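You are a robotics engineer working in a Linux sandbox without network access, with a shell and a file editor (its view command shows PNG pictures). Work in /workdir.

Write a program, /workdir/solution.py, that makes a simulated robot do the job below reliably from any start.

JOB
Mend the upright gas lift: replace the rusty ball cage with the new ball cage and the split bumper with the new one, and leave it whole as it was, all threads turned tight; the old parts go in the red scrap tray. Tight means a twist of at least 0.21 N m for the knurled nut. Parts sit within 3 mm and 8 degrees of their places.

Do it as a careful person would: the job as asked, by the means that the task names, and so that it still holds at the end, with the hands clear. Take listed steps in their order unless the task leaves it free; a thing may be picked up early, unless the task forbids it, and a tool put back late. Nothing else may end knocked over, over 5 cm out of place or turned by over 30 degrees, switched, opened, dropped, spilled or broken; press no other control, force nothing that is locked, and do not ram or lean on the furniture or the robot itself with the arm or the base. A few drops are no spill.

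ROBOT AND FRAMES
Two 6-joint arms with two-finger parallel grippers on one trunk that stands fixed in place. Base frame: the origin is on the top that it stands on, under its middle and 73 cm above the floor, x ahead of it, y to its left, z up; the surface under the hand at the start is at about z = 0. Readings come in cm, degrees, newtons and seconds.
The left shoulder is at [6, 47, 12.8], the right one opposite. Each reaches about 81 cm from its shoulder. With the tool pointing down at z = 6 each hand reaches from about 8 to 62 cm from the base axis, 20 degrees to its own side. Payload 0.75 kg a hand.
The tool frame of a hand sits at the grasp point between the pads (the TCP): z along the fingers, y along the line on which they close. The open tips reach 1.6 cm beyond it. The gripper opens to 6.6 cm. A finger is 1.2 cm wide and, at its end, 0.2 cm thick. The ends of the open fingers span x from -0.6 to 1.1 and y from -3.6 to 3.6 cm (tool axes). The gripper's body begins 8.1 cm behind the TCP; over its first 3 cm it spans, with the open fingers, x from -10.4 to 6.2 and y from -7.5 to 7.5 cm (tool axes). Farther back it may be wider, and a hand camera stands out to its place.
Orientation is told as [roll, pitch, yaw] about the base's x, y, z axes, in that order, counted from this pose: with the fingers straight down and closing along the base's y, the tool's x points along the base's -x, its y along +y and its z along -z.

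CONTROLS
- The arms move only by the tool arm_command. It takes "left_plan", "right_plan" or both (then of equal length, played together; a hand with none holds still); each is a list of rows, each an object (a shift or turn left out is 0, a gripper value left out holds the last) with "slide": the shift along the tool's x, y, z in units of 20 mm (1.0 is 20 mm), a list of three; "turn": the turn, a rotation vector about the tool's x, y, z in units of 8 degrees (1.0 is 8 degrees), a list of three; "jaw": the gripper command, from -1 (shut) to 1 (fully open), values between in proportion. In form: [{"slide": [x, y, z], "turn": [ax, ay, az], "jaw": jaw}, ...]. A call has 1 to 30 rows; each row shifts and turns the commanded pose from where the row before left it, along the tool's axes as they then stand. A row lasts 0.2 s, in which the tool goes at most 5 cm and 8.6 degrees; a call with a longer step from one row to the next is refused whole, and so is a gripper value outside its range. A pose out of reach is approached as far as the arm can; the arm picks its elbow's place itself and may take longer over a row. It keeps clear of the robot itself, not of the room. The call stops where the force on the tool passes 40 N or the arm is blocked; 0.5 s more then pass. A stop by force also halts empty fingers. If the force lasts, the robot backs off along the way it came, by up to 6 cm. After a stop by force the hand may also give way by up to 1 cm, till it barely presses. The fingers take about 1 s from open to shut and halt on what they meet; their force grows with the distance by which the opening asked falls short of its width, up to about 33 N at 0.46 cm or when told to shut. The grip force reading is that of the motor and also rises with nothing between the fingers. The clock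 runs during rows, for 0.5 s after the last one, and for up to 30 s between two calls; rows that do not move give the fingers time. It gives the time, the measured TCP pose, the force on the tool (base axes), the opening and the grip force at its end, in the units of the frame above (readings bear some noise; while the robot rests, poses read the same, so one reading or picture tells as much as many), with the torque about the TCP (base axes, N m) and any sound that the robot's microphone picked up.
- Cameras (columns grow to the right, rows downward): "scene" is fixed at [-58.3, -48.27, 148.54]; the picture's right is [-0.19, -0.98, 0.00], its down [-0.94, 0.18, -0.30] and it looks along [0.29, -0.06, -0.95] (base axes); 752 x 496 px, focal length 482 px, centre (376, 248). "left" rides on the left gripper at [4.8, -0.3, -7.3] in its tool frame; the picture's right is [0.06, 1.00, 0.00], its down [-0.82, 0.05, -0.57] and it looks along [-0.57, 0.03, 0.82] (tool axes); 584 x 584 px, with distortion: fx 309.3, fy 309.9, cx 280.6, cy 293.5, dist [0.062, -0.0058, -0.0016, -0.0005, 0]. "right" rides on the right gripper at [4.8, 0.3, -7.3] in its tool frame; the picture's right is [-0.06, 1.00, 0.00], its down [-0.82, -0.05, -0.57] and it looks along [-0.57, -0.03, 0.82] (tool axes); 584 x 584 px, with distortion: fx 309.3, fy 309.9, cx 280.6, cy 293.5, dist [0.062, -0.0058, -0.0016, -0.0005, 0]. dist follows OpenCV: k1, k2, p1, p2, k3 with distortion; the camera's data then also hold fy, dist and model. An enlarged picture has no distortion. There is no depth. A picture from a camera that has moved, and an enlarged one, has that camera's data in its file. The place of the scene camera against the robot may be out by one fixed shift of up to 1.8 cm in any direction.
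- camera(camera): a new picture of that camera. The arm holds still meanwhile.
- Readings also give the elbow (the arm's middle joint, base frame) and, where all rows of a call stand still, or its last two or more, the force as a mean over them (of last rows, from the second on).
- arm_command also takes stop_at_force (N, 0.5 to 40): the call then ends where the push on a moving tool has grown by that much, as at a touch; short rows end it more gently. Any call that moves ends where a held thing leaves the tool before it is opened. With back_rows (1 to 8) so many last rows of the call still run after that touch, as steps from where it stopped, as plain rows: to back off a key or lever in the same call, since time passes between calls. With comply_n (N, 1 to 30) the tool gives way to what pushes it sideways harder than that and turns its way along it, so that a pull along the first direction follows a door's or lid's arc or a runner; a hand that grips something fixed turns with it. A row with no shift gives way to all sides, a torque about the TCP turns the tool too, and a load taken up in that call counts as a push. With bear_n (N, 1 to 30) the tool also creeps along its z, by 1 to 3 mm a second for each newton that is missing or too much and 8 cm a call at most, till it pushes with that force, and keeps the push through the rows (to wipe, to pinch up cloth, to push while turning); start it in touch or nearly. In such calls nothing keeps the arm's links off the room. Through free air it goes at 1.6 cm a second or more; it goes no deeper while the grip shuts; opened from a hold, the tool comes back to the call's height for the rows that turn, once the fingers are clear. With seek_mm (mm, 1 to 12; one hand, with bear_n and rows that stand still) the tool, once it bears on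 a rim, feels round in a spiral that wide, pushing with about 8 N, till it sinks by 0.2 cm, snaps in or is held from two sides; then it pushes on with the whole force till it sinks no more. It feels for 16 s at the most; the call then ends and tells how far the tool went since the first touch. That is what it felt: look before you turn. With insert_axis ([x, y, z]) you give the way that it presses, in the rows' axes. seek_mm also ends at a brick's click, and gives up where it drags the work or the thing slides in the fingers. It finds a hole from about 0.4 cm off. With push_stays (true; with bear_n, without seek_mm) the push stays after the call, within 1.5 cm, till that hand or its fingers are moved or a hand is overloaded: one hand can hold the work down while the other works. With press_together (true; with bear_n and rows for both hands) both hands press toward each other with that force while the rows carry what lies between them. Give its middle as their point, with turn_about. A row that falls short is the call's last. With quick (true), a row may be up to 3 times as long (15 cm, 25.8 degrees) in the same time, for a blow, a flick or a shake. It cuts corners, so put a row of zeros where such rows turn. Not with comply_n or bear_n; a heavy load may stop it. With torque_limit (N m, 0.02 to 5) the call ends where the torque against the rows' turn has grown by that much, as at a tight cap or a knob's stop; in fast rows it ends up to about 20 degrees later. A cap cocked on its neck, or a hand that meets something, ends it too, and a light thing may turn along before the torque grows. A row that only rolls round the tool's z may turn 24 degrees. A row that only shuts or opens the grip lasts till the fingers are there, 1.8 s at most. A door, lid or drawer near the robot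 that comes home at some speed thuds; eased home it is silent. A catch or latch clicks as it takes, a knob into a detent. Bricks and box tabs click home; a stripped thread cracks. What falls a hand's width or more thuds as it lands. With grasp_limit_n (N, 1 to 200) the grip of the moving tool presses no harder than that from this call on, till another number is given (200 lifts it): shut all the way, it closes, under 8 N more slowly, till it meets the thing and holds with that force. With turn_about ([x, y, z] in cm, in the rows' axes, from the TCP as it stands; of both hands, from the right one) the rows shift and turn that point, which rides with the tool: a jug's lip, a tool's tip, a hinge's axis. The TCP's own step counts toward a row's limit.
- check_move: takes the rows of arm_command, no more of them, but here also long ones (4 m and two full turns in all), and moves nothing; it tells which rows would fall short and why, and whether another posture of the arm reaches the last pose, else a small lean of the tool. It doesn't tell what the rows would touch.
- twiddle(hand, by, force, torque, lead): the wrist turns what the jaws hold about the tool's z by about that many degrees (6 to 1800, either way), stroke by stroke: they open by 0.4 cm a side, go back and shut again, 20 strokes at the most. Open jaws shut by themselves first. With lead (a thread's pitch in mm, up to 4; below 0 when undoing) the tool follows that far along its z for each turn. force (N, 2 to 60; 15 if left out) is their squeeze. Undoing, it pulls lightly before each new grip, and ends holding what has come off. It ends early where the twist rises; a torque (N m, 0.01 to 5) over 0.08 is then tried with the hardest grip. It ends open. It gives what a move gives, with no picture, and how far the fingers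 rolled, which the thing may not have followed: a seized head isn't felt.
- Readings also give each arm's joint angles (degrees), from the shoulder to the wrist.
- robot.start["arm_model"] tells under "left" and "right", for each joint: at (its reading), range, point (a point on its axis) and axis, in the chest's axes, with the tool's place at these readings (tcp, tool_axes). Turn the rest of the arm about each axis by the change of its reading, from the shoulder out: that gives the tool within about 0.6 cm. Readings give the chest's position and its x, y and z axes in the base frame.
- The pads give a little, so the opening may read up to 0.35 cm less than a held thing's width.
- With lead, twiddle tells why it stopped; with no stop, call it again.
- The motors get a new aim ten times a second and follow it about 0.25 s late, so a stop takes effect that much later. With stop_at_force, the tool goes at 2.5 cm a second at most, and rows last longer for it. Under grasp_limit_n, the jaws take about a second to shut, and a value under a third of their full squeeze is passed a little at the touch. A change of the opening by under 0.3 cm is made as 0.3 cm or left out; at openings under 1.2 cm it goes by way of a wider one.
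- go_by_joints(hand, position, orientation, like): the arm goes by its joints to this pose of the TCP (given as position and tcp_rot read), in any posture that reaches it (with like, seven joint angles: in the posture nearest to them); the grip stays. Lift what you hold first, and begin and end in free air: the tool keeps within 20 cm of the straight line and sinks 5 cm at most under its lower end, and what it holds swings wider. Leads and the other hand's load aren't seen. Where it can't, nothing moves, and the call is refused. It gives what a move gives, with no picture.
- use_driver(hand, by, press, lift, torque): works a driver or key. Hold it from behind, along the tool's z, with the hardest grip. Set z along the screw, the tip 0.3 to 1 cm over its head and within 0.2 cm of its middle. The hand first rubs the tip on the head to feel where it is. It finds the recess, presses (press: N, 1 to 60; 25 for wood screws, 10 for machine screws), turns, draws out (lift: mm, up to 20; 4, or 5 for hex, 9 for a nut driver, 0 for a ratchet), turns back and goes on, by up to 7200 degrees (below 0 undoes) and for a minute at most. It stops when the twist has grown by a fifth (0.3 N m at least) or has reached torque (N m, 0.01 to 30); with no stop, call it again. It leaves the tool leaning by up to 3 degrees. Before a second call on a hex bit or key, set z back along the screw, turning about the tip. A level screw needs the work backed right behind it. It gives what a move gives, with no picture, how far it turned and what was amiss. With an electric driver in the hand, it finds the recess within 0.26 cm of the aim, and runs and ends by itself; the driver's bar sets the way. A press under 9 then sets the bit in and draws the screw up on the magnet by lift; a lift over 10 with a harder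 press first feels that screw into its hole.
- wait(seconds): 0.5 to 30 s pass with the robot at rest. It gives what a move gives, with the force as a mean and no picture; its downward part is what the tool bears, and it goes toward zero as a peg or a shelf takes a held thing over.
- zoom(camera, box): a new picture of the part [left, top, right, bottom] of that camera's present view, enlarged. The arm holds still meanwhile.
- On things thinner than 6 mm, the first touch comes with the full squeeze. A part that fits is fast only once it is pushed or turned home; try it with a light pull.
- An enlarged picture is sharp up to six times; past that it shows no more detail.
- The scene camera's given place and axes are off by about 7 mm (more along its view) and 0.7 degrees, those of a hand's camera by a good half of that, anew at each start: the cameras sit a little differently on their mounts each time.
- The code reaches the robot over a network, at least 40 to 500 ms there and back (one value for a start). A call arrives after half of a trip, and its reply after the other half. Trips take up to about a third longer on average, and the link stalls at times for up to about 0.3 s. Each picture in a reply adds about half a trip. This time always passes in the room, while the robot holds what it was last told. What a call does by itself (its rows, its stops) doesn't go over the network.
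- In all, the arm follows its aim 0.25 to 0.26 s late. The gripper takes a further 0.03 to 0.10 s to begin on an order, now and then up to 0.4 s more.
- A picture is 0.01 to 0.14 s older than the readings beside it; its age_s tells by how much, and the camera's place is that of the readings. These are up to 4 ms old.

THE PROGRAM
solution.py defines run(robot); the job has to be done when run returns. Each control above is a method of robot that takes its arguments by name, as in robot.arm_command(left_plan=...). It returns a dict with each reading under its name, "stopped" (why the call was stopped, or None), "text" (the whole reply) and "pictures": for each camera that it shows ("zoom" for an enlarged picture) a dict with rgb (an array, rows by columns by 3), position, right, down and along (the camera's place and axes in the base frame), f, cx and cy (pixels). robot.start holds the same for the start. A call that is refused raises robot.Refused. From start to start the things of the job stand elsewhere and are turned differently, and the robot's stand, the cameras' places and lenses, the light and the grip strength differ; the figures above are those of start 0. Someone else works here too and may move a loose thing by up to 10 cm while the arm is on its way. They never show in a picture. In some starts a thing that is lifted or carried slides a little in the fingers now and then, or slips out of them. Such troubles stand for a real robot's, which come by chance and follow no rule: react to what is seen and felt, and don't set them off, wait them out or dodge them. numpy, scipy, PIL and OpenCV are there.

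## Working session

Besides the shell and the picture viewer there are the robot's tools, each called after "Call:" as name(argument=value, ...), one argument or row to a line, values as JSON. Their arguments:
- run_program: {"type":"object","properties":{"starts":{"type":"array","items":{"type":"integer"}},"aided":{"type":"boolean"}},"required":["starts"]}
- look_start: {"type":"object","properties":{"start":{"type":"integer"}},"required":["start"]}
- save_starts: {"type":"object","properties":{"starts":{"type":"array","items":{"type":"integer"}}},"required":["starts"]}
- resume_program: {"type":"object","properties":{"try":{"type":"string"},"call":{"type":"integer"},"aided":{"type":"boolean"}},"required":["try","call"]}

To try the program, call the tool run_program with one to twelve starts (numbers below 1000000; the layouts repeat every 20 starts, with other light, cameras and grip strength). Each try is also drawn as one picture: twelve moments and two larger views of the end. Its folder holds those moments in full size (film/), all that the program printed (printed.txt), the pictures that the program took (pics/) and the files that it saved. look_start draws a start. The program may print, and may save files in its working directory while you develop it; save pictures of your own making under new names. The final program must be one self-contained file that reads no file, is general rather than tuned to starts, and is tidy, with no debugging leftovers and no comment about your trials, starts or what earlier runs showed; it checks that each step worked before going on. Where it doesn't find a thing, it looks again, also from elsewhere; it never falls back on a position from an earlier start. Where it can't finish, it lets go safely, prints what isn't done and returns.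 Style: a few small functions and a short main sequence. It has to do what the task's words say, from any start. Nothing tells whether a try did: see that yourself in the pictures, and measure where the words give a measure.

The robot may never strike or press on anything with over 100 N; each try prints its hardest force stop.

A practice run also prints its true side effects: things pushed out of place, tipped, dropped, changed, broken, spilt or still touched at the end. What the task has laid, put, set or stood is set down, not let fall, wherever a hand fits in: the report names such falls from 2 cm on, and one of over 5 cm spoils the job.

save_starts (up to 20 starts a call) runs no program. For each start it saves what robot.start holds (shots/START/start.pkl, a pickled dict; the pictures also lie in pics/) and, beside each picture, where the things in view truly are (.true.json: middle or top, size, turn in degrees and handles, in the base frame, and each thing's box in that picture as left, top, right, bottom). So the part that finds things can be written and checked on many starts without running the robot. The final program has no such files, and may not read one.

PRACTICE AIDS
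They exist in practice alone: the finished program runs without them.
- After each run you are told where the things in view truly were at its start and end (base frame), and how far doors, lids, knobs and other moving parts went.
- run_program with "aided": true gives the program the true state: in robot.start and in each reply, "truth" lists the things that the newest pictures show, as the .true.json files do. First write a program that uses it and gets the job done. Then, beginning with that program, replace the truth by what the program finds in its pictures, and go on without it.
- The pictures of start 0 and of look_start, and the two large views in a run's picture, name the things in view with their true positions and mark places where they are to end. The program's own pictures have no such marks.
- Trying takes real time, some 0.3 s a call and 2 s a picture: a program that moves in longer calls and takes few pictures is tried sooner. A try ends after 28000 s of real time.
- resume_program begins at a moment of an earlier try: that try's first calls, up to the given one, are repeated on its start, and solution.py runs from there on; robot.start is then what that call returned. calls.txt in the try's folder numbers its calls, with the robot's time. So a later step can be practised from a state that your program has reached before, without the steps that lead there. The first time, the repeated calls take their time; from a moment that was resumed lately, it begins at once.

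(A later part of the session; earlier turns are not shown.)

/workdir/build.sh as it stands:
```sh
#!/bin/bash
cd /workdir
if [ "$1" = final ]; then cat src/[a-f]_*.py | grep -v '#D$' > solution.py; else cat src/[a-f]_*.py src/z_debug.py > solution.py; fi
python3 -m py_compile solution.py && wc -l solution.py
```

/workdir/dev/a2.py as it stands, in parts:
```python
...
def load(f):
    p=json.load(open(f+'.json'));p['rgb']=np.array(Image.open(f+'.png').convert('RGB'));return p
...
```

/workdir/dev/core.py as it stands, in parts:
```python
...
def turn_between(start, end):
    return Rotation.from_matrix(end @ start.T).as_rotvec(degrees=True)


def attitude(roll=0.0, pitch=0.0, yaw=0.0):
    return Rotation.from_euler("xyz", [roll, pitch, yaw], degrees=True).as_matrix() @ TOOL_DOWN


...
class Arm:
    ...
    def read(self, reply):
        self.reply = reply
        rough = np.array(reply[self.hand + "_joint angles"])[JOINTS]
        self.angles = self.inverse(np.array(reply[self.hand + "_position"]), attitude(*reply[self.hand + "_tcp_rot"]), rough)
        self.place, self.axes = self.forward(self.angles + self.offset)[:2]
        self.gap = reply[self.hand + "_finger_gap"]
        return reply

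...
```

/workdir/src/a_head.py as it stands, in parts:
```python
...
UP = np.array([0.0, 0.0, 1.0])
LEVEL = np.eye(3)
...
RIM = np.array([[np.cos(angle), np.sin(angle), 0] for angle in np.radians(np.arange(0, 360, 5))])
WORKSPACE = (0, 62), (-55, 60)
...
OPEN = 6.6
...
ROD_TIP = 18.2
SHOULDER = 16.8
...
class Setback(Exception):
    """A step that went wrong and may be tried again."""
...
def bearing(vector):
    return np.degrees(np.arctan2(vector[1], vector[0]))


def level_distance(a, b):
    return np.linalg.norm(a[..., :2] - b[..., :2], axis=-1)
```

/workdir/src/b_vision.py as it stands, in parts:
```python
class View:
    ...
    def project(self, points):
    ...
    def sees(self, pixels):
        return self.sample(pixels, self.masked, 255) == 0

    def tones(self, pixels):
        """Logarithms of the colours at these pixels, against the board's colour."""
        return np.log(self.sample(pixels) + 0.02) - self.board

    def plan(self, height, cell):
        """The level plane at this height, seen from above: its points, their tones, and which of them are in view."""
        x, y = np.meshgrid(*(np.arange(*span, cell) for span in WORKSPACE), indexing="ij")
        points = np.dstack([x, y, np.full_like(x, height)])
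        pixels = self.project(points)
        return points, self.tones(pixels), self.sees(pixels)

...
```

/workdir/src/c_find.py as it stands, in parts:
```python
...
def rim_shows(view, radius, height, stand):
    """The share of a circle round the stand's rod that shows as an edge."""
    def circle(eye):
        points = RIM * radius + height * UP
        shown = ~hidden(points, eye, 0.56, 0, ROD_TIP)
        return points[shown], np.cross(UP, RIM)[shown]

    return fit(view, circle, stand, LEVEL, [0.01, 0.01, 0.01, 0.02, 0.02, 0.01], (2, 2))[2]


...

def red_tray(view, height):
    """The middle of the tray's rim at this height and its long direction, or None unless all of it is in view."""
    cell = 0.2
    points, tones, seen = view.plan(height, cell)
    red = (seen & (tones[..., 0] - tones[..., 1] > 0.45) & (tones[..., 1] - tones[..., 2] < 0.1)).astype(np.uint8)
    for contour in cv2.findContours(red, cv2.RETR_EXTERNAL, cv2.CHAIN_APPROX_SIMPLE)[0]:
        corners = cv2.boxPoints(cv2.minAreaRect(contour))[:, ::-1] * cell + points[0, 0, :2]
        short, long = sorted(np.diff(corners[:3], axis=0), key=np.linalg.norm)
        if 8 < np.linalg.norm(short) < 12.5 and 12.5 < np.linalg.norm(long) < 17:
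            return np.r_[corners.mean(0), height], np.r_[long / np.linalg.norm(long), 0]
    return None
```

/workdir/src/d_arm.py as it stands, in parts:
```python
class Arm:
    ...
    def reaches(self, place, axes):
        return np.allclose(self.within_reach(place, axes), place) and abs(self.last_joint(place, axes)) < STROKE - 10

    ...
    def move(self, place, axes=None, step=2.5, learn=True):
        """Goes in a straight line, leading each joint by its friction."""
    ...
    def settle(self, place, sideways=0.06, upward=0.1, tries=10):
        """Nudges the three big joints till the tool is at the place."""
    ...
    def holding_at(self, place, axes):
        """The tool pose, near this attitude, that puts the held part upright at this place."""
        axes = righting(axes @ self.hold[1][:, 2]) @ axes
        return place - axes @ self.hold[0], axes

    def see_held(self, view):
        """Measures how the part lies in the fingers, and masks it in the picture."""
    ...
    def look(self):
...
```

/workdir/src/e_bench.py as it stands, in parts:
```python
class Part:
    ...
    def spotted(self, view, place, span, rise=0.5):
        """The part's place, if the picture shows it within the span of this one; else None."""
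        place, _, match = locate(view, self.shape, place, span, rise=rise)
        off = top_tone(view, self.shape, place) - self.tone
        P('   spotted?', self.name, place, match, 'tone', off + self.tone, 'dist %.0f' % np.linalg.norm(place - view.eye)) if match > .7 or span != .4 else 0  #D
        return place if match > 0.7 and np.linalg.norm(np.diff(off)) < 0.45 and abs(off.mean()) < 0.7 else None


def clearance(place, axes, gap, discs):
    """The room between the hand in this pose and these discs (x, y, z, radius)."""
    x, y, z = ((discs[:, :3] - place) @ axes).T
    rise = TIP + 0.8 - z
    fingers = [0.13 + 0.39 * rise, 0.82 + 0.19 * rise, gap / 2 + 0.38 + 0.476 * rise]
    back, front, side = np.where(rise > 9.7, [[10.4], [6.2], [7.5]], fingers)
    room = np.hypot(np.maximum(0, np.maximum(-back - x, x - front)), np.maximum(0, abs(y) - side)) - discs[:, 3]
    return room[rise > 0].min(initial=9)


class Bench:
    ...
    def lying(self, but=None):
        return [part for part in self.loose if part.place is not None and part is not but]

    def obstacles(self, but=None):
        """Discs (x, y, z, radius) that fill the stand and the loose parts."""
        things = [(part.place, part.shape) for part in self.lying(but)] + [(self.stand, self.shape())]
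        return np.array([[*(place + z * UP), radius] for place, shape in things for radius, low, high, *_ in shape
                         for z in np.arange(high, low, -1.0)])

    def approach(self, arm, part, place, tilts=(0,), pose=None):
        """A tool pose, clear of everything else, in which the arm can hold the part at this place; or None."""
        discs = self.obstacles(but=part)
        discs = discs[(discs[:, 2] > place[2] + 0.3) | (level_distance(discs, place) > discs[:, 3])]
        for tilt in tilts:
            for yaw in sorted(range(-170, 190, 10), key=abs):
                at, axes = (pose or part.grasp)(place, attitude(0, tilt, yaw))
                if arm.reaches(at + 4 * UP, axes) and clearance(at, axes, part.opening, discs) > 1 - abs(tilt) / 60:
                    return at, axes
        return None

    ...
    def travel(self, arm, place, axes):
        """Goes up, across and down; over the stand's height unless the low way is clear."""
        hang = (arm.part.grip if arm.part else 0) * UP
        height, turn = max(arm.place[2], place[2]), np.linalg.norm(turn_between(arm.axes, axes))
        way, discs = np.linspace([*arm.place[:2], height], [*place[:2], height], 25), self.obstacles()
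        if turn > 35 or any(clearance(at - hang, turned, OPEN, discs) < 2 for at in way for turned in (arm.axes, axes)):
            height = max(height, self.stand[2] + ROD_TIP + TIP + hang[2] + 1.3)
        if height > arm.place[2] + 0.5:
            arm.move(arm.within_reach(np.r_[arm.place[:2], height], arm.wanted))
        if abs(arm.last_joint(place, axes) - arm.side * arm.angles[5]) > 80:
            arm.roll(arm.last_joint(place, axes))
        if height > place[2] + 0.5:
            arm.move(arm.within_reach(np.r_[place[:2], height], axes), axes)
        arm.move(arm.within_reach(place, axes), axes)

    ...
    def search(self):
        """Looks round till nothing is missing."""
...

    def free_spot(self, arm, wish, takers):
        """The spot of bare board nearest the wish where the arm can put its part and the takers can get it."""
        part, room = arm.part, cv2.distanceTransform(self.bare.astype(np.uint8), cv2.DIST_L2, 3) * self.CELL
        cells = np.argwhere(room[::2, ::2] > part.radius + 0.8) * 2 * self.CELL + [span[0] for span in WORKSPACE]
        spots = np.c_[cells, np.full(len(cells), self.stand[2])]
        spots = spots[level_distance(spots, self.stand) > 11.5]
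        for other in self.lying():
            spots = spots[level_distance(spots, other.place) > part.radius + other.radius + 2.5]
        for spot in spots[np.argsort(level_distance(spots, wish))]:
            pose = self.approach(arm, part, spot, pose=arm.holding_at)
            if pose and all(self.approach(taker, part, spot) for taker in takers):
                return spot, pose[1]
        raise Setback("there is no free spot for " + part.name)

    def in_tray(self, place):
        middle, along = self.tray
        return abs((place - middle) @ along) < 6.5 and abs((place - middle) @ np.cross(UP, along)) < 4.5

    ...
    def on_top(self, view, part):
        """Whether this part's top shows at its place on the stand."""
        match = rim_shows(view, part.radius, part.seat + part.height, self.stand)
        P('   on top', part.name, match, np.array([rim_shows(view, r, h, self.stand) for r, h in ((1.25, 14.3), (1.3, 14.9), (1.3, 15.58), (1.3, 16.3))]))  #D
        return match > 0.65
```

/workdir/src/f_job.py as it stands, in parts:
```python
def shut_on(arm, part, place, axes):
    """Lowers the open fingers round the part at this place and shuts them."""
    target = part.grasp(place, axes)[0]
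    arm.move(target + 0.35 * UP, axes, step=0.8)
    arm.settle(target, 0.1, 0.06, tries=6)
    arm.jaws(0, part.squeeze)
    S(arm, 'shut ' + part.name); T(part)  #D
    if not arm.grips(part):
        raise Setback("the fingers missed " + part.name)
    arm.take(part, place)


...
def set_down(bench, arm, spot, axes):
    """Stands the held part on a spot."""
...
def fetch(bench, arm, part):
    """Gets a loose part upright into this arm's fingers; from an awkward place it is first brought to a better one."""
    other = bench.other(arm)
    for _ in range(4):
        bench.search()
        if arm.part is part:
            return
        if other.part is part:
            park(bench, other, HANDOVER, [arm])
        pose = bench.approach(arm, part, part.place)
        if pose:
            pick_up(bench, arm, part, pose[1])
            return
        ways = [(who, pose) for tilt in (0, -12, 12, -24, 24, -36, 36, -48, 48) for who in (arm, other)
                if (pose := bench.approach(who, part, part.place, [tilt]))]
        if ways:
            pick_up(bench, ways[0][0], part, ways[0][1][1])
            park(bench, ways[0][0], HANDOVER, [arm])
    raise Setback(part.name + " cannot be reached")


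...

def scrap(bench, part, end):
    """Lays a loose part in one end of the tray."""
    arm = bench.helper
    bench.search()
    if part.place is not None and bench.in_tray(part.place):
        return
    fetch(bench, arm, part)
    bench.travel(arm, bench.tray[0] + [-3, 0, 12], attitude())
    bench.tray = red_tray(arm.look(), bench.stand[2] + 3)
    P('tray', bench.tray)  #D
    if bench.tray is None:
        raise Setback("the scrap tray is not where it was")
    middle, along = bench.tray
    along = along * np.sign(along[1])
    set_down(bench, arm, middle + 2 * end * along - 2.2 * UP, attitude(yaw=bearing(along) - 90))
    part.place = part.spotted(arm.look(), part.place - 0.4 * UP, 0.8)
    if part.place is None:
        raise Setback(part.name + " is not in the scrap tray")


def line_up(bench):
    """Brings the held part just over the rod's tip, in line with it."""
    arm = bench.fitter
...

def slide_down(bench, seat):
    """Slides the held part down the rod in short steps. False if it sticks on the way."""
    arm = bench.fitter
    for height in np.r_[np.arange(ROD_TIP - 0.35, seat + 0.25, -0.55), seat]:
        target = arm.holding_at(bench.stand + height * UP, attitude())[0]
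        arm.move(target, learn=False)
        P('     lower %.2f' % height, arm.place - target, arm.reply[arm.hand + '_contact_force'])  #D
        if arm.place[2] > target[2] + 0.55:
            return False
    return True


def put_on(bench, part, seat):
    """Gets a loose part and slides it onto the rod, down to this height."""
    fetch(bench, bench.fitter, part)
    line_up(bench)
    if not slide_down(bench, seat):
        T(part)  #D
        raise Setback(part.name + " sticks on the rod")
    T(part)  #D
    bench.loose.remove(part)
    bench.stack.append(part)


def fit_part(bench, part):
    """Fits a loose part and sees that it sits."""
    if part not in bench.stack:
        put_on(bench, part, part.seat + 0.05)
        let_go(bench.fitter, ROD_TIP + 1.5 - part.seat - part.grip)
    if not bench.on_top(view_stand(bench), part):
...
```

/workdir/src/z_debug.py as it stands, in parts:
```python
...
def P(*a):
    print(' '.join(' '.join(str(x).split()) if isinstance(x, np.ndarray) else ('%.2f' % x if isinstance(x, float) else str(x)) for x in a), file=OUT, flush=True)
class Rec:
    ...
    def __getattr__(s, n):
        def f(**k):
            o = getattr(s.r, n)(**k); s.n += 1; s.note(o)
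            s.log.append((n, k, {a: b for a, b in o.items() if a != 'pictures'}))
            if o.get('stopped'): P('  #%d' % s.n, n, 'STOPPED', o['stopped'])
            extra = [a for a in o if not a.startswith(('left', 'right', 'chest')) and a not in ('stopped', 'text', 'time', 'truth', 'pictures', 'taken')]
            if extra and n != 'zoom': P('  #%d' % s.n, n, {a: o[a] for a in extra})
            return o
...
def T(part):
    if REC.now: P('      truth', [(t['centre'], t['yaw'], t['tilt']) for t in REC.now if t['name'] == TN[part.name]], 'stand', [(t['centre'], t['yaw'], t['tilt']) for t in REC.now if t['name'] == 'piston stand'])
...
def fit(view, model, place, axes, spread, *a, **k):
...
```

View /workdir/m.png

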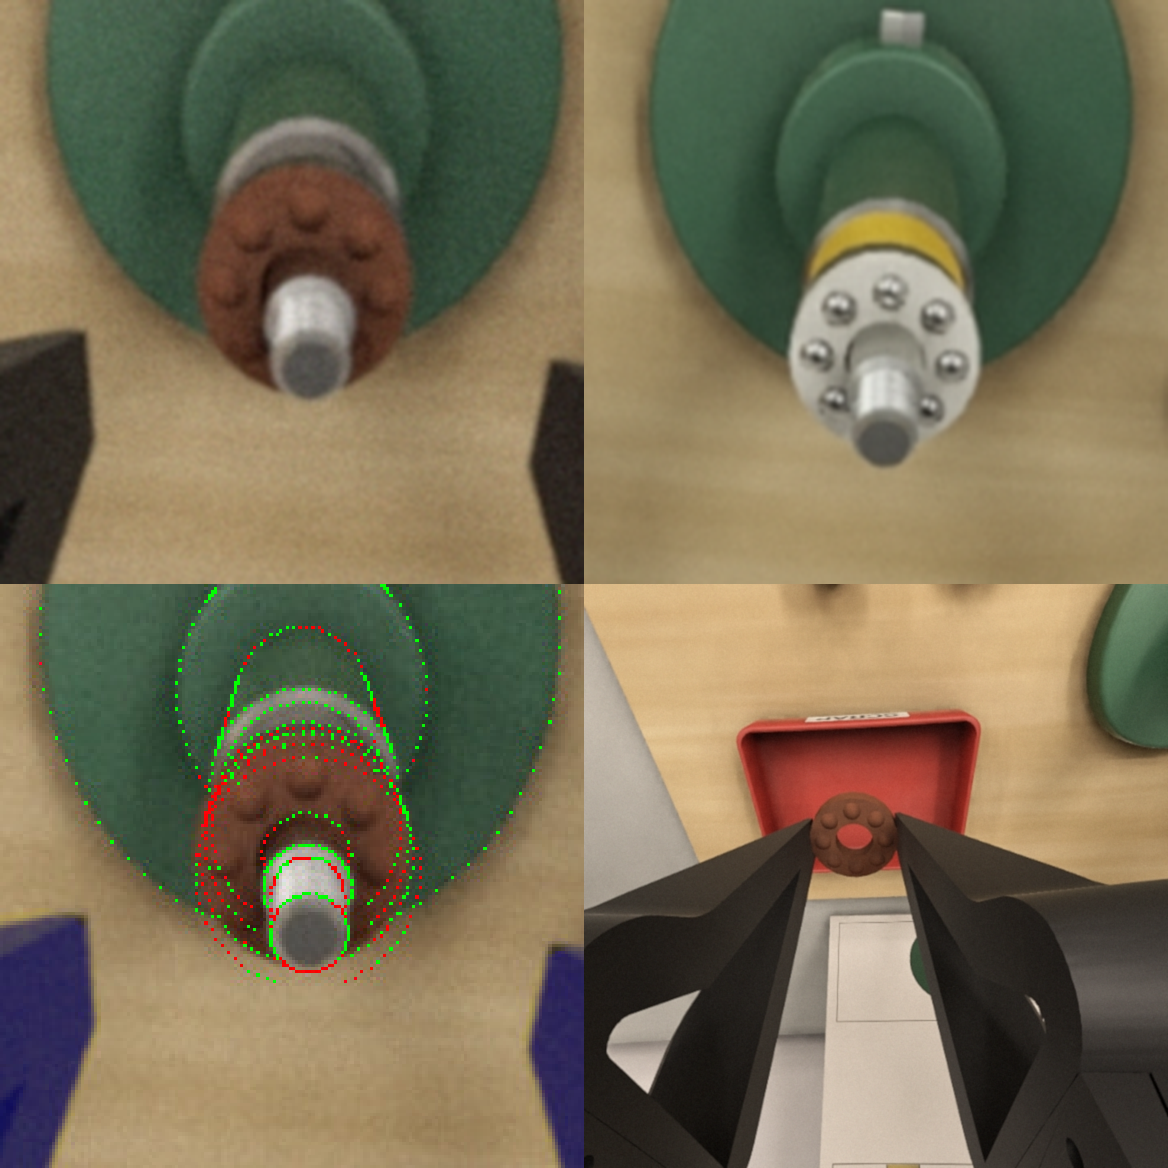

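```bash
cd /workdir && cat dev/jl.py | head -40; python3 dev/jl.py runs/015_start8 258 270 2>&1 | cut -c1-200; grep -h unsettled runs/015_*/out.txt
```

```text
import sys,pickle,numpy as np
exec(open('dev/core.py').read())
np.set_printoptions(precision=2,suppress=True,linewidth=220,floatmode='fixed',sign=' ')
log=pickle.load(open(sys.argv[1]+'/log.pkl','rb'))
class Rb: start=log[0][2]
A=Arm(Rb,'left');aim=A.angles.copy();p,R,_=A.forward(aim);last=A.angles.copy();la=aim.copy()
for i,(n,k,o) in enumerate(log[1:],1):
    if n!='arm_command' or 'left_plan' not in k: continue
    for r in k['left_plan']:
        p=p+R@np.array(r.get('slide',[0,0,0]))*2;R=R@spin(np.array(r.get('turn',[0,0,0]))*8.);aim=A.inverse(p,R,aim)
    A.read(o)
    if int(sys.argv[2])<=i<=int(sys.argv[3]): print('%3d'%i,'%2d'%len(k['left_plan']),'J' if 'jaw' in k['left_plan'][0] else ' ','daim',(aim-la)[:5],'dq',(A.angles-last)[:5],'aim-q',(aim-A.angles)[:5])
    last=A.angles.copy();la=aim.copy()
258 11   daim [ -0.69  19.83  -0.85   0.53 -19.29] dq [ -0.48  20.50  -1.79   0.69 -18.67] aim-q [-0.66  0.18 -1.06  0.68 -0.03]
260  3   daim [ 1.20  0.95  3.95  0.02 -4.23] dq [ 0.86  1.21  3.01 -0.00 -4.41] aim-q [-0.31 -0.08 -0.12  0.70  0.15]
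262  6   daim [-0.67 -1.10  3.44  0.01 -3.54] dq [-0.27 -0.19  3.86 -0.10 -3.65] aim-q [-0.71 -0.99 -0.54  0.81  0.26]
263  2   daim [ 0.63  1.56 -0.57 -0.01  0.02] dq [-0.00  0.34  0.05  0.15  0.09] aim-q [-0.07  0.22 -1.16  0.66  0.19]
264  2   daim [-0.33 -0.53  0.06  0.00 -0.01] dq [-0.02  0.06 -0.11  0.08 -0.22] aim-q [-0.39 -0.37 -0.98  0.58  0.40]
265  2   daim [-0.02 -0.75  0.63  0.00 -0.01] dq [-0.01  0.08 -0.13  0.02  0.72] aim-q [-0.40 -1.20 -0.22  0.56 -0.33]
266  2   daim [-0.01  1.49 -1.60  0.00  0.03] dq [-0.01  0.22 -0.88  0.02 -0.59] aim-q [-0.39  0.07 -0.94  0.55  0.29]
267  2   daim [-0.01 -1.57  1.79 -0.00 -0.04] dq [-0.00 -0.10  1.58 -0.11 -0.41] aim-q [-0.41 -1.40 -0.73  0.66  0.66]
268  2   daim [ 0.35 -0.37 -0.17 -0.00 -0.00] dq [ 0.01  0.04 -0.21  0.11  0.79] aim-q [-0.06 -1.81 -0.69  0.55 -0.14]
269  1 J daim [ 0.00  0.00  0.00  0.00  0.00] dq [ 0.09 -0.62  0.18 -0.06 -0.32] aim-q [-0.15 -1.19 -0.87  0.61  0.18]
270  8   daim [-0.31 -0.89 -6.95 -0.15  7.36] dq [ 0.00 -0.88 -5.88 -0.12  6.74] aim-q [-0.46 -1.20 -1.94  0.59  0.80]
   unsettled [-0.06 0.01 0.1 ]
   unsettled [ 0.03 -0.07 0.08]
   unsettled [-0.05 0.1 -0.09]
   unsettled [ 0.03 -0.05 -0.03]
   unsettled [-0.05 0.06 -0.43]
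   unsettled [-0.03 0.15 -0.22]
   unsettled [-0.05 0.03 -0.09]
   unsettled [ 0.01 -0.03 0.07]
   unsettled [ 0.07 -0.28 0.49]
   unsettled [-0.15 0.28 -0.66]
   unsettled [-0.38 0.04 -0.66]
```

```bash
cd /workdir && for s in 8 0 4 12; do echo start $s; python3 dev/jl.py runs/015_start$s 1 500 2>&1 | python3 -c "
import sys,re,numpy as np
A=[]
for l in sys.stdin:
    v=[np.array(x.split(),float) for x in re.findall(r'\[(.*?)\]',l)]
    if len(v)<3: continue
    A.append((int(l[:3]),int(l[4:6]),'J' in l[:9],*v))
for tag,sel in (('jaws',[a for a in A if a[2]]),('nudge',[a for a in A if not a[2] and a[1]==2 and abs(a[3][3:]).max()<.06])):
    d=np.array([a[4] for a in sel]); print(tag,len(sel),'rms dq',np.sqrt((d**2).mean(0)).round(2),'max',abs(d).max(0))
d=np.array([a[5] for a in A]); print('aim-q mean',d.mean(0).round(2),'sd',d.std(0).round(2))
"; done; python3 dev/jl.py runs/015_start0 400 413; python3 dev/jl.py runs/015_start0 300 312
```

```text
start 8
jaws 52 rms dq [0.39 0.22 0.13 0.24 0.26] max [1.87 1.21 0.37 1.17 0.99]
nudge 53 rms dq [0.05 0.23 0.39 0.07 0.29] max [0.18 0.69 1.58 0.2  0.9 ]
aim-q mean [-0.48  1.42  0.15  0.32 -0.66] sd [0.51 3.01 1.25 0.39 1.47]
start 0
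jaws 48 rms dq [0.05 0.16 0.14 0.12 0.26] max [0.22 0.86 0.4  0.34 0.63]
nudge 78 rms dq [0.08 0.2  0.43 0.11 0.29] max [0.29 0.53 1.19 0.36 0.82]
aim-q mean [-0.07 -0.26 -0.11  0.01 -0.23] sd [0.28 0.67 0.53 0.22 0.29]
start 4
jaws 38 rms dq [0.07 0.11 0.15 0.12 0.21] max [0.19 0.37 0.58 0.29 0.67]
nudge 12 rms dq [0.1  0.22 0.3  0.11 0.35] max [0.23 0.45 0.62 0.26 0.81]
aim-q mean [-0.21 -0.46 -0.54  0.29  0.26] sd [0.34 0.52 0.72 0.2  0.35]
start 12
jaws 28 rms dq [0.07 0.09 0.15 0.12 0.23] max [0.18 0.26 0.48 0.35 0.46]
nudge 20 rms dq [0.15 0.24 0.38 0.07 0.25] max [0.28 0.47 0.92 0.19 0.52]
aim-q mean [ 0.21 -0.19 -0.07 -0.03 -0.19] sd [0.33 0.51 0.38 0.3  0.26]
400  8   daim [ 10.79  16.43 -26.12   0.27  10.28] dq [ 10.45  15.56 -26.18   0.11  10.68] aim-q [ 0.20 -0.32  0.08  0.02 -0.35]
401  9   daim [  0.04  10.25   7.63  -0.15 -18.33] dq [  0.17   9.88   7.60  -0.32 -18.65] aim-q [ 0.07  0.05  0.12  0.19 -0.03]
403  3   daim [ 0.31  0.21  6.90  0.15 -5.82] dq [ 0.28  0.26  6.67 -0.01 -5.68] aim-q [ 0.11 -0.00  0.35  0.35 -0.18]
405  3   daim [-0.30  0.52  1.76  0.00 -2.32] dq [-0.03  0.95  1.08  0.16 -1.79] aim-q [-0.16 -0.43  1.03  0.19 -0.71]
406  2   daim [ 0.35  0.56 -0.83 -0.00  0.01] dq [-0.01  0.39  0.25  0.00 -0.42] aim-q [ 0.21 -0.26 -0.05  0.19 -0.28]
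407  2   daim [ 0.03 -1.41  0.81 -0.00 -0.00] dq [ 0.20  0.05 -0.16 -0.03  0.42] aim-q [ 0.04 -1.72  0.92  0.21 -0.71]
408  2   daim [-0.60  0.09 -1.21 -0.00 -0.00] dq [ 0.02  0.07 -0.21 -0.03 -0.53] aim-q [-0.58 -1.70 -0.09  0.25 -0.18]
409  2   daim [-0.04 -0.36  1.46  0.00 -0.00] dq [-0.08 -0.45  1.19  0.06 -0.17] aim-q [-0.53 -1.61  0.17  0.18 -0.02]
410  2   daim [-0.04 -0.09 -0.90 -0.00  0.00] dq [-0.05 -0.02 -1.03 -0.00  0.82] aim-q [-0.52 -1.68  0.31  0.18 -0.84]
411  2   daim [ 0.28  1.57 -0.67  0.00  0.01] dq [-0.00  0.15 -0.28  0.07 -0.28] aim-q [-0.23 -0.26 -0.08  0.11 -0.55]
412  1 J daim [ 0.00  0.00  0.00  0.00  0.00] dq [-0.02 -0.05  0.10  0.04 -0.14] aim-q [-0.21 -0.21 -0.18  0.07 -0.41]
413  8   daim [ 0.03 -2.52 -6.12 -0.15  7.74] dq [ 0.04 -0.57 -7.12 -0.39  8.12] aim-q [-0.23 -2.16  0.82  0.31 -0.79]
300 12   daim [ -0.63  14.34  11.46  -0.30 -26.11] dq [ -0.01  14.73  10.72  -0.39 -25.36] aim-q [-0.43 -0.09 -0.12  0.19 -0.69]
302  3   daim [ 0.44  0.67  4.74  0.42 -4.66] dq [-0.03  0.92  3.33  0.32 -4.35] aim-q [ 0.04 -0.35  1.29  0.29 -1.00]
304  6   daim [-0.03  0.59  2.75 -0.16 -3.56] dq [ 0.01  0.27  3.97 -0.15 -4.28] aim-q [ 0.01 -0.03  0.07  0.28 -0.28]
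305  2   daim [ 0.33  0.27 -0.86 -0.00  0.00] dq [-0.01  0.01  0.01  0.19 -0.27] aim-q [ 0.34  0.24 -0.80  0.09 -0.00]
306  2   daim [-0.33 -0.04  1.11  0.00 -0.00] dq [-0.02  0.03  1.09 -0.21 -0.23] aim-q [ 0.03  0.17 -0.78  0.30  0.23]
307  2   daim [ 0.38 -0.63 -0.84 -0.01  0.00] dq [ 0.13  0.01 -1.06  0.11  0.45] aim-q [ 0.28 -0.48 -0.56  0.18 -0.22]
308  2   daim [-0.60  0.78 -0.31  0.00 -0.00] dq [-0.01 -0.00 -0.05 -0.06 -0.07] aim-q [-0.32  0.31 -0.82  0.25 -0.15]
309  2   daim [ 0.31  0.04  0.50  0.00  0.00] dq [ 0.03  0.11 -0.11 -0.10 -0.03] aim-q [-0.04  0.24 -0.21  0.34 -0.12]
310  2   daim [ 0.03 -0.61  0.47 -0.00 -0.00] dq [ 0.01  0.02  0.09  0.00  0.21] aim-q [-0.02 -0.39  0.18  0.34 -0.33]
311  1 J daim [ 0.00  0.00  0.00  0.00  0.00] dq [-0.03  0.06 -0.10  0.13  0.29] aim-q [ 0.01 -0.45  0.28  0.21 -0.62]
312  8   daim [-0.06 -2.92 -5.54 -0.01  6.83] dq [ 0.02 -2.04 -4.16 -0.02  5.87] aim-q [-0.07 -1.33 -1.09  0.23  0.33]
```

```bash
cd /workdir && python3 - <<'E'
import pickle,numpy as np
np.set_printoptions(precision=2,suppress=True,linewidth=220,floatmode='fixed',sign=' ')
L=pickle.load(open('runs/015_start4/log.pkl','rb'))
last=None;k0=0
for i,(n,k,o) in enumerate(L):
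    if 'left_position' not in o: continue
    v=np.r_[o['left_position'],o['left_tcp_rot'],o['left_joint angles']]
    if last is not None and n=='arm_command' and ('right_plan' in k or 'jaw' in k['left_plan'][0]) and k0<30:
        k0+=1; print(i,list(k)[0],(v-last)[:3],(v-last)[3:6],(v-last)[6:])
    last=v
print(L[5][2].keys()); print(L[6][2]['text'][:1500])
E
```

```text
2 right_plan [-0.05 -0.02 -0.03] [ 0.00  0.20 -0.10] [-0.10  0.00  0.00  0.00  0.10  0.00  0.00]
16 right_plan [ 0.00  0.01  0.00] [ 0.00  0.00  0.00] [ 0.00 -0.10  0.00  0.00  0.00  0.00  0.00]
19 right_plan [ 0.00  0.00  0.00] [ 0.00  0.00  0.00] [ 0.00  0.00  0.00  0.00  0.00  0.00  0.00]
21 right_plan [ 0.00  0.00  0.00] [ 0.00  0.00  0.00] [ 0.00  0.00  0.00  0.00  0.00  0.00  0.00]
23 right_plan [ 0.00  0.00  0.00] [ 0.00  0.00  0.00] [ 0.00  0.00  0.00  0.00  0.00  0.00  0.00]
25 right_plan [ 0.00  0.00  0.00] [ 0.00  0.00  0.00] [ 0.00  0.00  0.00  0.00  0.00  0.00  0.00]
26 right_plan [ 0.00  0.00  0.00] [ 0.00  0.00  0.00] [ 0.00  0.00  0.00  0.00  0.00  0.00  0.00]
28 right_plan [ 0.00  0.00  0.00] [ 0.00  0.00  0.00] [ 0.00  0.00  0.00  0.00  0.00  0.00  0.00]
29 right_plan [ 0.00  0.00  0.00] [ 0.00  0.00  0.00] [ 0.00  0.00  0.00  0.00  0.00  0.00  0.00]
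33 left_plan [-0.08 -0.03 -0.03] [-0.50 -0.10  0.00] [ 0.00 -0.40  0.00  0.50  0.20 -0.60  0.00]
39 left_plan [ 0.02 -0.02  0.00] [ 0.00  0.10  0.00] [ 0.00  0.00  0.00  0.00  0.00  0.00  0.00]
41 left_plan [-0.02  0.08 -0.03] [ 0.10 -0.20  0.40] [ 0.00  0.00  0.00  0.00  0.00  0.20  0.30]
45 left_plan [-0.01  0.00  0.00] [ 0.00  0.00  0.00] [ 0.00  0.00  0.00  0.00  0.00  0.10  0.00]
47 left_plan [-0.10 -0.02  0.00] [ 0.30 -0.10  0.70] [ 0.00  0.00  0.00  0.00  0.20  0.20  0.60]
50 left_plan [ 0.05  0.04  0.00] [ 0.10  0.00 -0.40] [-0.10  0.00  0.00  0.00  0.00  0.00 -0.50]
52 left_plan [-0.08 -0.05  0.01] [ 0.30  0.10  0.50] [ 0.00  0.00  0.00  0.00  0.20  0.00  0.40]
55 left_plan [ 0.01  0.01  0.00] [ 0.00  0.00 -0.30] [ 0.00  0.00  0.00  0.00 -0.10  0.00 -0.40]
57 left_plan [-0.05 -0.06  0.00] [ 0.20  0.10  0.70] [ 0.00  0.00  0.00  0.00  0.20  0.00  0.70]
62 left_plan [ 0.04 -0.03  0.01] [-0.30 -0.10 -0.10] [ 0.10  0.20  0.00 -0.30 -0.20  0.30  0.00]
64 left_plan [ 0.00  0.00  0.00] [ 0.00  0.00  0.60] [ 0.00  0.00  0.00  0.00  0.00  0.00  0.60]
66 left_plan [ 0.00  0.00  0.00] [ 0.00  0.00  0.00] [ 0.00  0.00  0.00  0.00  0.00  0.00  0.00]
67 left_plan [-0.01  0.00  0.00] [ 0.00  0.00  0.00] [ 0.00  0.00  0.00  0.00  0.00  0.00  0.00]
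73 left_plan [-0.12 -0.04  0.04] [ 0.10  0.10 -0.10] [ 0.10 -0.20  0.00  0.20  0.10 -0.10  0.00]
75 left_plan [-0.01  0.01  0.00] [ 0.00  0.00  0.60] [ 0.00  0.00  0.00  0.00  0.00  0.10  0.60]
77 left_plan [ 0.04  0.03  0.00] [-0.10  0.00  0.00] [ 0.00  0.00  0.00  0.00 -0.10  0.00  0.00]
78 left_plan [-0.02  0.02  0.00] [ 0.00 -0.10  0.00] [ 0.00  0.00  0.00  0.00  0.00  0.10  0.00]
83 left_plan [-0.02 -0.01 -0.01] [ 0.10  0.00  0.00] [ 0.00  0.00  0.00  0.00  0.10  0.00  0.00]
85 left_plan [-0.02  0.06 -0.01] [ 0.10 -0.20  0.80] [ 0.00  0.00  0.00  0.00  0.00  0.20  0.90]
87 left_plan [ 0.08 -0.05  0.02] [-0.20  0.20  0.20] [ 0.00  0.00  0.00  0.00 -0.20 -0.20  0.20]
95 left_plan [-0.08  0.11 -0.13] [ 0.20  0.20 -0.10] [ 0.00  0.10  0.00  0.10  0.00 -0.10  0.00]
dict_keys(['stopped', 'text', 'taken', 'truth'])
time: 8.9
left_position: [26.25, 19.08, 25.22]
left_tcp_rot: [-2.4, -2.4, -0.2]
left_contact_force: [4.5, -8.4, 3.6]
left_moment: [0.09, 0.02, 0.11]
left_finger_gap: 6.59
left_grip_force: 0.1
left_joint angles: [54.3, -4.8, 0.0, 91.1, -0.5, 90.4, 54.1]
left_elbow: [8.0, 44.2, 43.21]
right_position: [21.86, -34.11, 27.06]
right_tcp_rot: [1.0, -0.5, 0.2]
right_contact_force: [2.9, 5.3, 3.2]
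right_moment: [0.04, -0.16, -0.14]
right_finger_gap: 6.59
right_grip_force: 0.1
right_joint angles: [38.7, -29.2, 0.0, 109.4, 0.5, 98.9, 38.5]
right_elbow: [-1.41, -52.91, 41.89]
left joints allow a turn about the tool's z of: [220.0, -120.0]
chest position: [0.01, -0.0, 12.79]
chest axes: [[1.0, 0.0, 0.0], [0.0, 1.0, 0.0], [0.0, 0.0, 1.0]]
```

```bash
cd /workdir && ls runs/015_start4/pics | head -12 | tr '\n' ' '; cat runs/015_start4/pics/$(ls runs/015_start4/pics | grep left.json | sed -n 3p); python3 - <<'E'
import pickle,numpy as np,glob,json
exec(open('dev/core.py').read())
np.set_printoptions(precision=2,suppress=True,linewidth=220,floatmode='fixed',sign=' ')
L=pickle.load(open('runs/015_start4/log.pkl','rb'))
import re
print()
print(L[6][0],L[7][0],L[7][2]['text'][:600],L[7][2]['taken'])
E
```

```text
000_left.json 000_left.png 000_right.json 000_right.png 000_scene.json 000_scene.png 001_left.json 001_left.png 005_left.json 005_left.png 006_left.json 006_left.png {"position": [23.11, 11.8, 37.09], "right": [-0.0618, 0.9981, 0.003], "down": [0.8202, 0.0491, 0.5699], "along": [0.5686, 0.0376, -0.8217], "f": 309.3, "cx": 280.6, "cy": 293.5, "fy": 309.9, "dist": [0.062, -0.0058, -0.0016, -0.0005, 0], "model": "radial", "age_s": 0.133}
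arm_command camera taken 
```

```bash
cd /workdir && cat > dev/campose.py <<'E'
import pickle,numpy as np,glob,json,sys
exec(open('dev/core.py').read())
np.set_printoptions(precision=2,suppress=True,linewidth=220,floatmode='fixed',sign=' ')
run=sys.argv[1]
L=pickle.load(open(run+'/log.pkl','rb'))
def cam(j): return np.array(j['position']),Rotation.from_matrix(np.array([j['right'],j['down'],j['along']]).T).as_matrix()
def tool(o,h): return np.array(o[h+'_position']),attitude(*o[h+'_tcp_rot'])
files=sorted(glob.glob(run+'/pics/*_left.json'))
s=L[0][2];p,R=tool(s,'left');c,C=cam(json.load(open(files[0])));m=R.T@(c-p),R.T@C
cams=[(i,L[i-1][2]) for i,(n,k,o) in enumerate(L) if n=='camera' and k['camera']=='left']
print(len(files),len(cams))
J=[cam(json.load(open(f))) for f in files]
for i,o in cams:
    if 'left_position' not in o: continue
    p,R=tool(o,'left');c=p+R@m[0];C=R@m[1]
    k=int(np.argmin([np.linalg.norm(j[0]-c)+np.linalg.norm(turn_between(C,j[1]))*.1 for j in J]))
    print(i,files[k][-13:],J[k][0]-c,turn_between(C,J[k][1]),'tcp',J[k][0]-J[k][1]@m[1].T@m[0]-p)
E
python3 dev/campose.py runs/015_start4 | head -40
```

```text
30 29
1 000_left.json [ 0.00  0.00  0.00] [ 0.00  0.00  0.00] tcp [ 0.00  0.00  0.00]
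4 005_left.json [ 0.01 -0.00 -0.00] [-0.09 -0.02  0.09] tcp [ 0.01 -0.01 -0.00]
7 008_left.json [-0.00  0.01 -0.00] [-0.02 -0.02  0.07] tcp [ 0.00  0.02  0.00]
9 011_left.json [-0.02  0.04 -0.01] [-0.05 -0.04  0.04] tcp [-0.01  0.03 -0.01]
11 013_left.json [-0.02  0.01  0.02] [-0.03  0.02  0.06] tcp [-0.03  0.01  0.02]
13 016_left.json [-0.02  0.02 -0.00] [-0.06 -0.01  0.09] tcp [-0.02  0.02 -0.00]
32 039_left.json [-0.03  0.04  0.00] [-0.08 -0.02 -0.01] tcp [-0.03  0.03  0.01]
34 042_left.json [ 0.01  0.04 -0.01] [-0.04 -0.03  0.00] tcp [ 0.01  0.04 -0.00]
42 052_left.json [-0.01 -0.03  0.02] [ 0.10  0.03  0.05] tcp [-0.02 -0.02  0.02]
48 060_left.json [ 0.00 -0.01 -0.00] [ 0.12  0.04  0.04] tcp [-0.01  0.01  0.01]
53 066_left.json [-0.05 -0.01 -0.00] [ 0.07  0.08 -0.00] tcp [-0.06 -0.01  0.00]
58 072_left.json [-0.03 -0.01 -0.00] [ 0.06  0.05  0.09] tcp [-0.04 -0.00  0.00]
68 085_left.json [-0.02 -0.03  0.01] [ 0.03  0.04  0.08] tcp [-0.03 -0.03  0.01]
79 098_left.json [-0.03 -0.02  0.01] [ 0.10  0.05  0.09] tcp [-0.05 -0.01  0.02]
89 110_left.json [-0.00  0.08  0.00] [ 0.05  0.06 -0.26] tcp [-0.01  0.06 -0.00]
92 114_left.json [-0.03  0.02 -0.00] [-0.02 -0.05  0.07] tcp [-0.02  0.02  0.00]
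100 123_left.json [ 0.00  0.01  0.01] [-0.03 -0.07  0.05] tcp [ 0.01  0.02  0.02]
107 132_left.json [-0.02  0.06  0.00] [-0.08 -0.05  0.05] tcp [-0.01  0.06  0.01]
111 136_left.json [-0.03  0.01 -0.01] [-0.04  0.02  0.06] tcp [-0.03  0.01 -0.01]
119 146_left.json [ 0.00  0.03  0.01] [-0.01  0.01 -0.01] tcp [ 0.00  0.03  0.01]
126 153_left.json [ 0.01  0.03  0.00] [-0.07 -0.02  0.02] tcp [ 0.01  0.03  0.00]
129 157_left.json [-0.02  0.02 -0.03] [-0.06 -0.04  0.09] tcp [-0.01  0.02 -0.03]
137 166_left.json [-0.02  0.05 -0.02] [-0.07 -0.02  0.01] tcp [-0.02  0.04 -0.02]
142 171_left.json [ 0.02  0.01  0.03] [-0.08 -0.05  0.01] tcp [ 0.02 -0.00  0.04]
147 176_left.json [ 0.00  0.00 -0.02] [-0.00 -0.06  0.02] tcp [ 0.01  0.00 -0.01]
152 182_left.json [-0.01  0.01 -0.03] [-0.02 -0.06  0.00] tcp [-0.00  0.01 -0.03]
157 187_left.json [-0.01  0.02 -0.02] [-0.02 -0.04 -0.01] tcp [-0.00  0.02 -0.01]
162 193_left.json [ 0.01  0.03 -0.01] [-0.01 -0.03  0.03] tcp [ 0.01  0.03 -0.00]
```

```bash
cd /workdir && python3 - <<'E'
import cv2,numpy as np
ims=[]
for s in (8,0,4,12):
    b=cv2.imread('runs/015_start%d/dbg/bare.png'%s,0)
    room=cv2.distanceTransform(b,cv2.DIST_L2,3)*.25
    im=np.dstack([b//2,b//2+(room>3.4)*127,b//2+(room>2.1)*127]).astype(np.uint8)
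    ims.append(cv2.resize(im[50:215,90:430][::-1,::-1],None,fx=2,fy=2,interpolation=0))
cv2.imwrite('m.png',np.vstack([np.hstack(ims[:2]),np.hstack(ims[2:])]))
E
```

```text
(no output)
```

View /workdir/m.png

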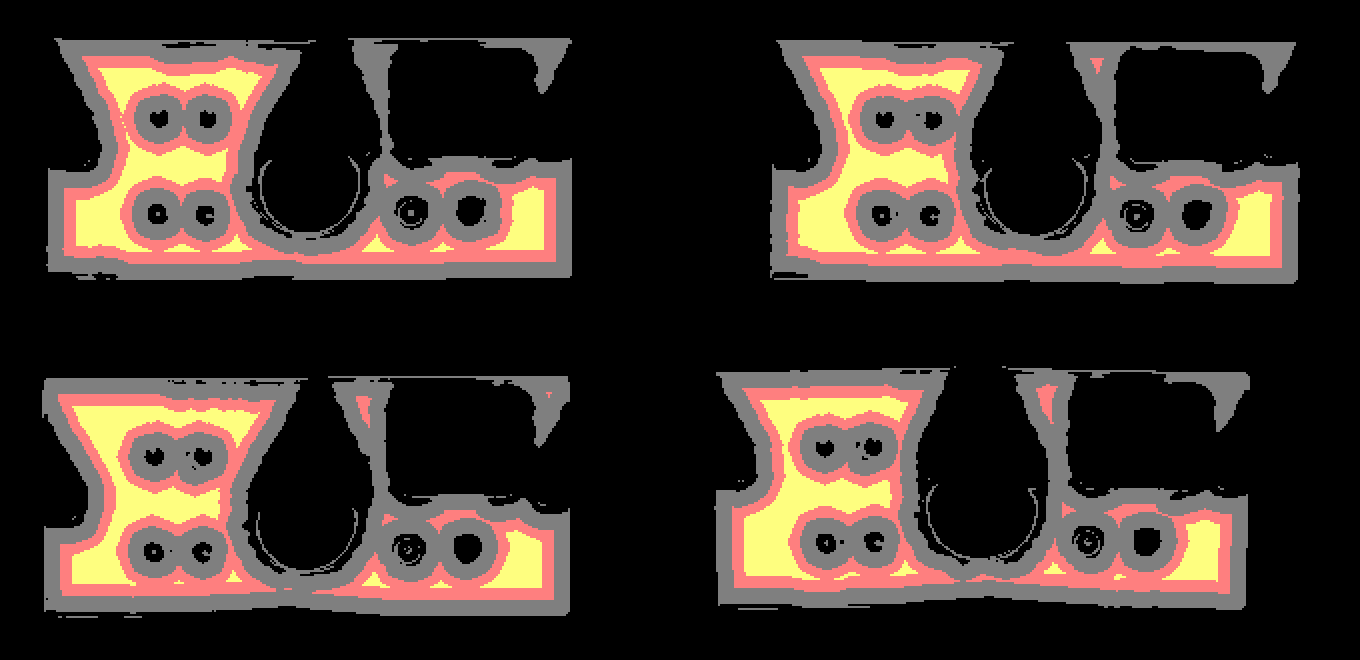

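```bash
cd /workdir && cat > dev/ed.py <<'E'
def sub(p,a,b):
    p='/workdir/src/'+p; s=open(p).read(); assert s.count(a)==1,(p,s.count(a),a); open(p,'w').write(s.replace(a,b))
def redef(p,name,new):
    """replace def `name` (top level or method) by new text"""
    import re
    p='/workdir/src/'+p; L=open(p).read().split('\n')
    i=[k for k,l in enumerate(L) if re.match(r'\s*def %s\('%name,l)]; assert len(i)==1,(name,i); i=i[0]
    ind=len(L[i])-len(L[i].lstrip()); j=i+1
    while j<len(L) and (not L[j].strip() or len(L[j])-len(L[j].lstrip())>ind): j+=1
    while not L[j-1].strip(): j-=1
    if not new.strip():
        while j<len(L)-1 and not L[j].strip(): j+=1
        L[i:j]=[]
    else: L[i:j]=new.strip('\n').split('\n')
    open(p,'w').write('\n'.join(L))
E
python3 - <<'E'
exec(open('/workdir/dev/ed.py').read())
sub('e_bench.py','    return room[rise > 0].min(initial=9)\n','    return np.where(rise > 0, room, 9)\n')
sub('e_bench.py','"""The room between the hand in this pose and these discs (x, y, z, radius)."""','"""The room between the hand in this pose and each of these discs (x, y, z, radius)."""')
sub('e_bench.py','clearance(at - hang, turned, OPEN, discs) < 2','clearance(at - hang, turned, OPEN, discs).min() < 2')
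redef('e_bench.py','approach','''
    def cells(self, chosen):
        """The places on the board of every other chosen cell of its plan."""
        cells = np.argwhere(chosen[::2, ::2]) * 2 * self.CELL + [span[0] for span in WORKSPACE]
        return np.c_[cells, np.full(len(cells), self.stand[2])]

    def approach(self, arm, part, place, tilt=0, pose=None):
        """A tool pose in which the arm can hold the part at this place, clear of the others and of pegs and the like; or None."""
        discs, clutter = self.obstacles(but=part), self.cells(~self.bare)
        discs = discs[(discs[:, 2] > place[2] + 0.3) | (level_distance(discs, place) > discs[:, 3])]
        clutter = clutter[abs(level_distance(clutter, place) - part.radius - 3) < 2.1]
        clutter = np.c_[clutter + 2 * UP, np.full(len(clutter), 0.2)]
        costs = []
        for yaw in range(-170, 190, 10):
            at, axes = (pose or part.grasp)(place, attitude(0, tilt, yaw))
            if arm.reaches(at + 4 * UP, axes) and clearance(at, axes, part.opening, discs).min() > 1 - abs(tilt) / 60:
                costs.append((np.maximum(0, 0.7 - clearance(at, axes, part.opening, clutter)).sum() + abs(yaw) / 40, (at, axes)))
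        return min(costs, key=lambda cost: cost[0], default=(0, None))[1]
''')
redef('e_bench.py','free_spot','''
    def free_spot(self, arm, wish, takers):
        """A roomy spot of bare board near the wish, where the arm can put its part and the takers can get it."""
        part, room = arm.part, cv2.distanceTransform(self.bare.astype(np.uint8), cv2.DIST_L2, 3) * self.CELL
        spots, room = self.cells(room >= 0), room[::2, ::2].ravel()
        free = (room > part.radius + 0.8) & (level_distance(spots, self.stand) > 11.5)
        for other in self.lying():
            free &= level_distance(spots, other.place) > part.radius + other.radius + 2.5
        cost = level_distance(spots, wish) + 6 * np.maximum(0, 3.6 - room)
        for spot in spots[free][np.argsort(cost[free])]:
            pose = self.approach(arm, part, spot, pose=arm.holding_at)
            if pose and all(self.approach(taker, part, spot) for taker in takers):
                return spot, pose[1]
        raise Setback("there is no free spot for " + part.name)
''')
sub('f_job.py','bench.approach(who, part, part.place, [tilt])','bench.approach(who, part, part.place, tilt)')
sub('c_find.py','''    return fit(view, circle, stand, LEVEL, [0.01, 0.01, 0.01, 0.02, 0.02, 0.01], (2, 2))[2]
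''','''    place, _, match = fit(view, circle, stand, LEVEL, [0.01, 0.01, 0.01, 0.1, 0.1, 0.01], (3, 2, 2))
    return match * (level_distance(place, stand) < 0.13)
''')
sub('e_bench.py','''        return match > 0.65
''','''        pickle.dump((view.rgb, view.eye, view.axes, view.focal, view.centre, view.dist, view.board, view.masked, self.stand, part.name, [p.name for p in self.stack]), open('dbg/top%03d.pkl' % REC.n, 'wb'))  #D
        return match > 0.65
''')
sub('c_find.py','''def red_tray(view, height):''','''def is_red(tones):
    return (tones[..., 0] - tones[..., 1] > 0.45) & (tones[..., 1] - tones[..., 2] < 0.1)


def red_round(view, place):
    """Whether the picture shows red all round this place."""
    pixels = view.project(place + 2.1 * RIM)[None]
    seen = view.sees(pixels)
    return seen.mean() > 0.4 and is_red(view.tones(pixels))[seen].mean() > 0.75


def red_tray(view, height):''')
sub('c_find.py','red = (seen & (tones[..., 0] - tones[..., 1] > 0.45) & (tones[..., 1] - tones[..., 2] < 0.1)).astype(np.uint8)','red = (seen & is_red(tones)).astype(np.uint8)')
redef('f_job.py','scrap','''
def scrap(bench, part, end):
    """Lays a loose part in one end of the tray."""
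    arm = bench.helper
    bench.search()
    if part.place is not None and bench.in_tray(part.place):
        return
    fetch(bench, arm, part)
    middle, along = bench.tray
    along = along * np.sign(along[1])
    spot = middle + 2 * end * along - 2.2 * UP
    bench.travel(arm, spot + [1, 0, 13], attitude())
    if not red_round(arm.look(), spot):
        bench.tray = None
        raise Setback("the scrap tray is not where it was")
    set_down(bench, arm, spot, attitude(yaw=bearing(along) - 90))
    view = arm.look()
    part.place = part.spotted(view, spot - 0.4 * UP, 0.8)
    if part.place is None or not red_round(view, part.place):
        part.place = bench.tray = None
        raise Setback(part.name + " is not in the scrap tray")
''')
redef('f_job.py','slide_down','''
def slide_down(bench, heights):
    """Slides the held part down the rod to each of these heights, feeling round where it catches."""
    arm = bench.fitter
    for height in heights:
        for nudge in np.vstack([0 * UP, 0.12 * RIM[::18], 0.22 * RIM[9::18]]):
            target = arm.holding_at(bench.stand + nudge + height * UP, attitude())[0]
            arm.move(target, learn=False)
            P('     lower %.2f' % height, nudge[:2], arm.place - target, arm.reply[arm.hand + '_contact_force'])  #D
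            if arm.place[2] < target[2] + 0.4:
                break
        else:
            T(arm.part)  #D
            raise Setback(arm.part.name + " sticks on the rod")
''')
redef('f_job.py','put_on','''
def put_on(bench, part, seat):
    """Gets a loose part and slides it onto the rod, down to this height, checking that it stays put in the fingers."""
    arm = bench.fitter
    fetch(bench, arm, part)
    line_up(bench)
    for stage in (ROD_TIP - 0.7, SHOULDER - 0.7, seat):
        height = (arm.place + arm.axes @ arm.hold[0] - bench.stand)[2]
        if height > seat + 0.3:
            slide_down(bench, np.linspace(height, max(stage, seat), int((height - max(stage, seat)) / 0.7) + 2)[1:])
            arm.see_held(arm.look())
            T(part)  #D
    if (arm.place + arm.axes @ arm.hold[0] - bench.stand)[2] > seat + 0.5:
        raise Setback(part.name + " does not go home")
    bench.loose.remove(part)
    bench.stack.append(part)
''')
sub('z_debug.py',"('stopped', 'text', 'time', 'truth', 'pictures', 'taken')]","('stopped', 'text', 'time', 'truth', 'pictures', 'taken', 'stops so far') and not a.startswith('stopped in')]")
sub('f_job.py','arm.settle(target, 0.1, 0.06, tries=6)','arm.settle(target, 0.1, 0.08)')
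E
./build.sh
```

```text
1103 solution.py
```

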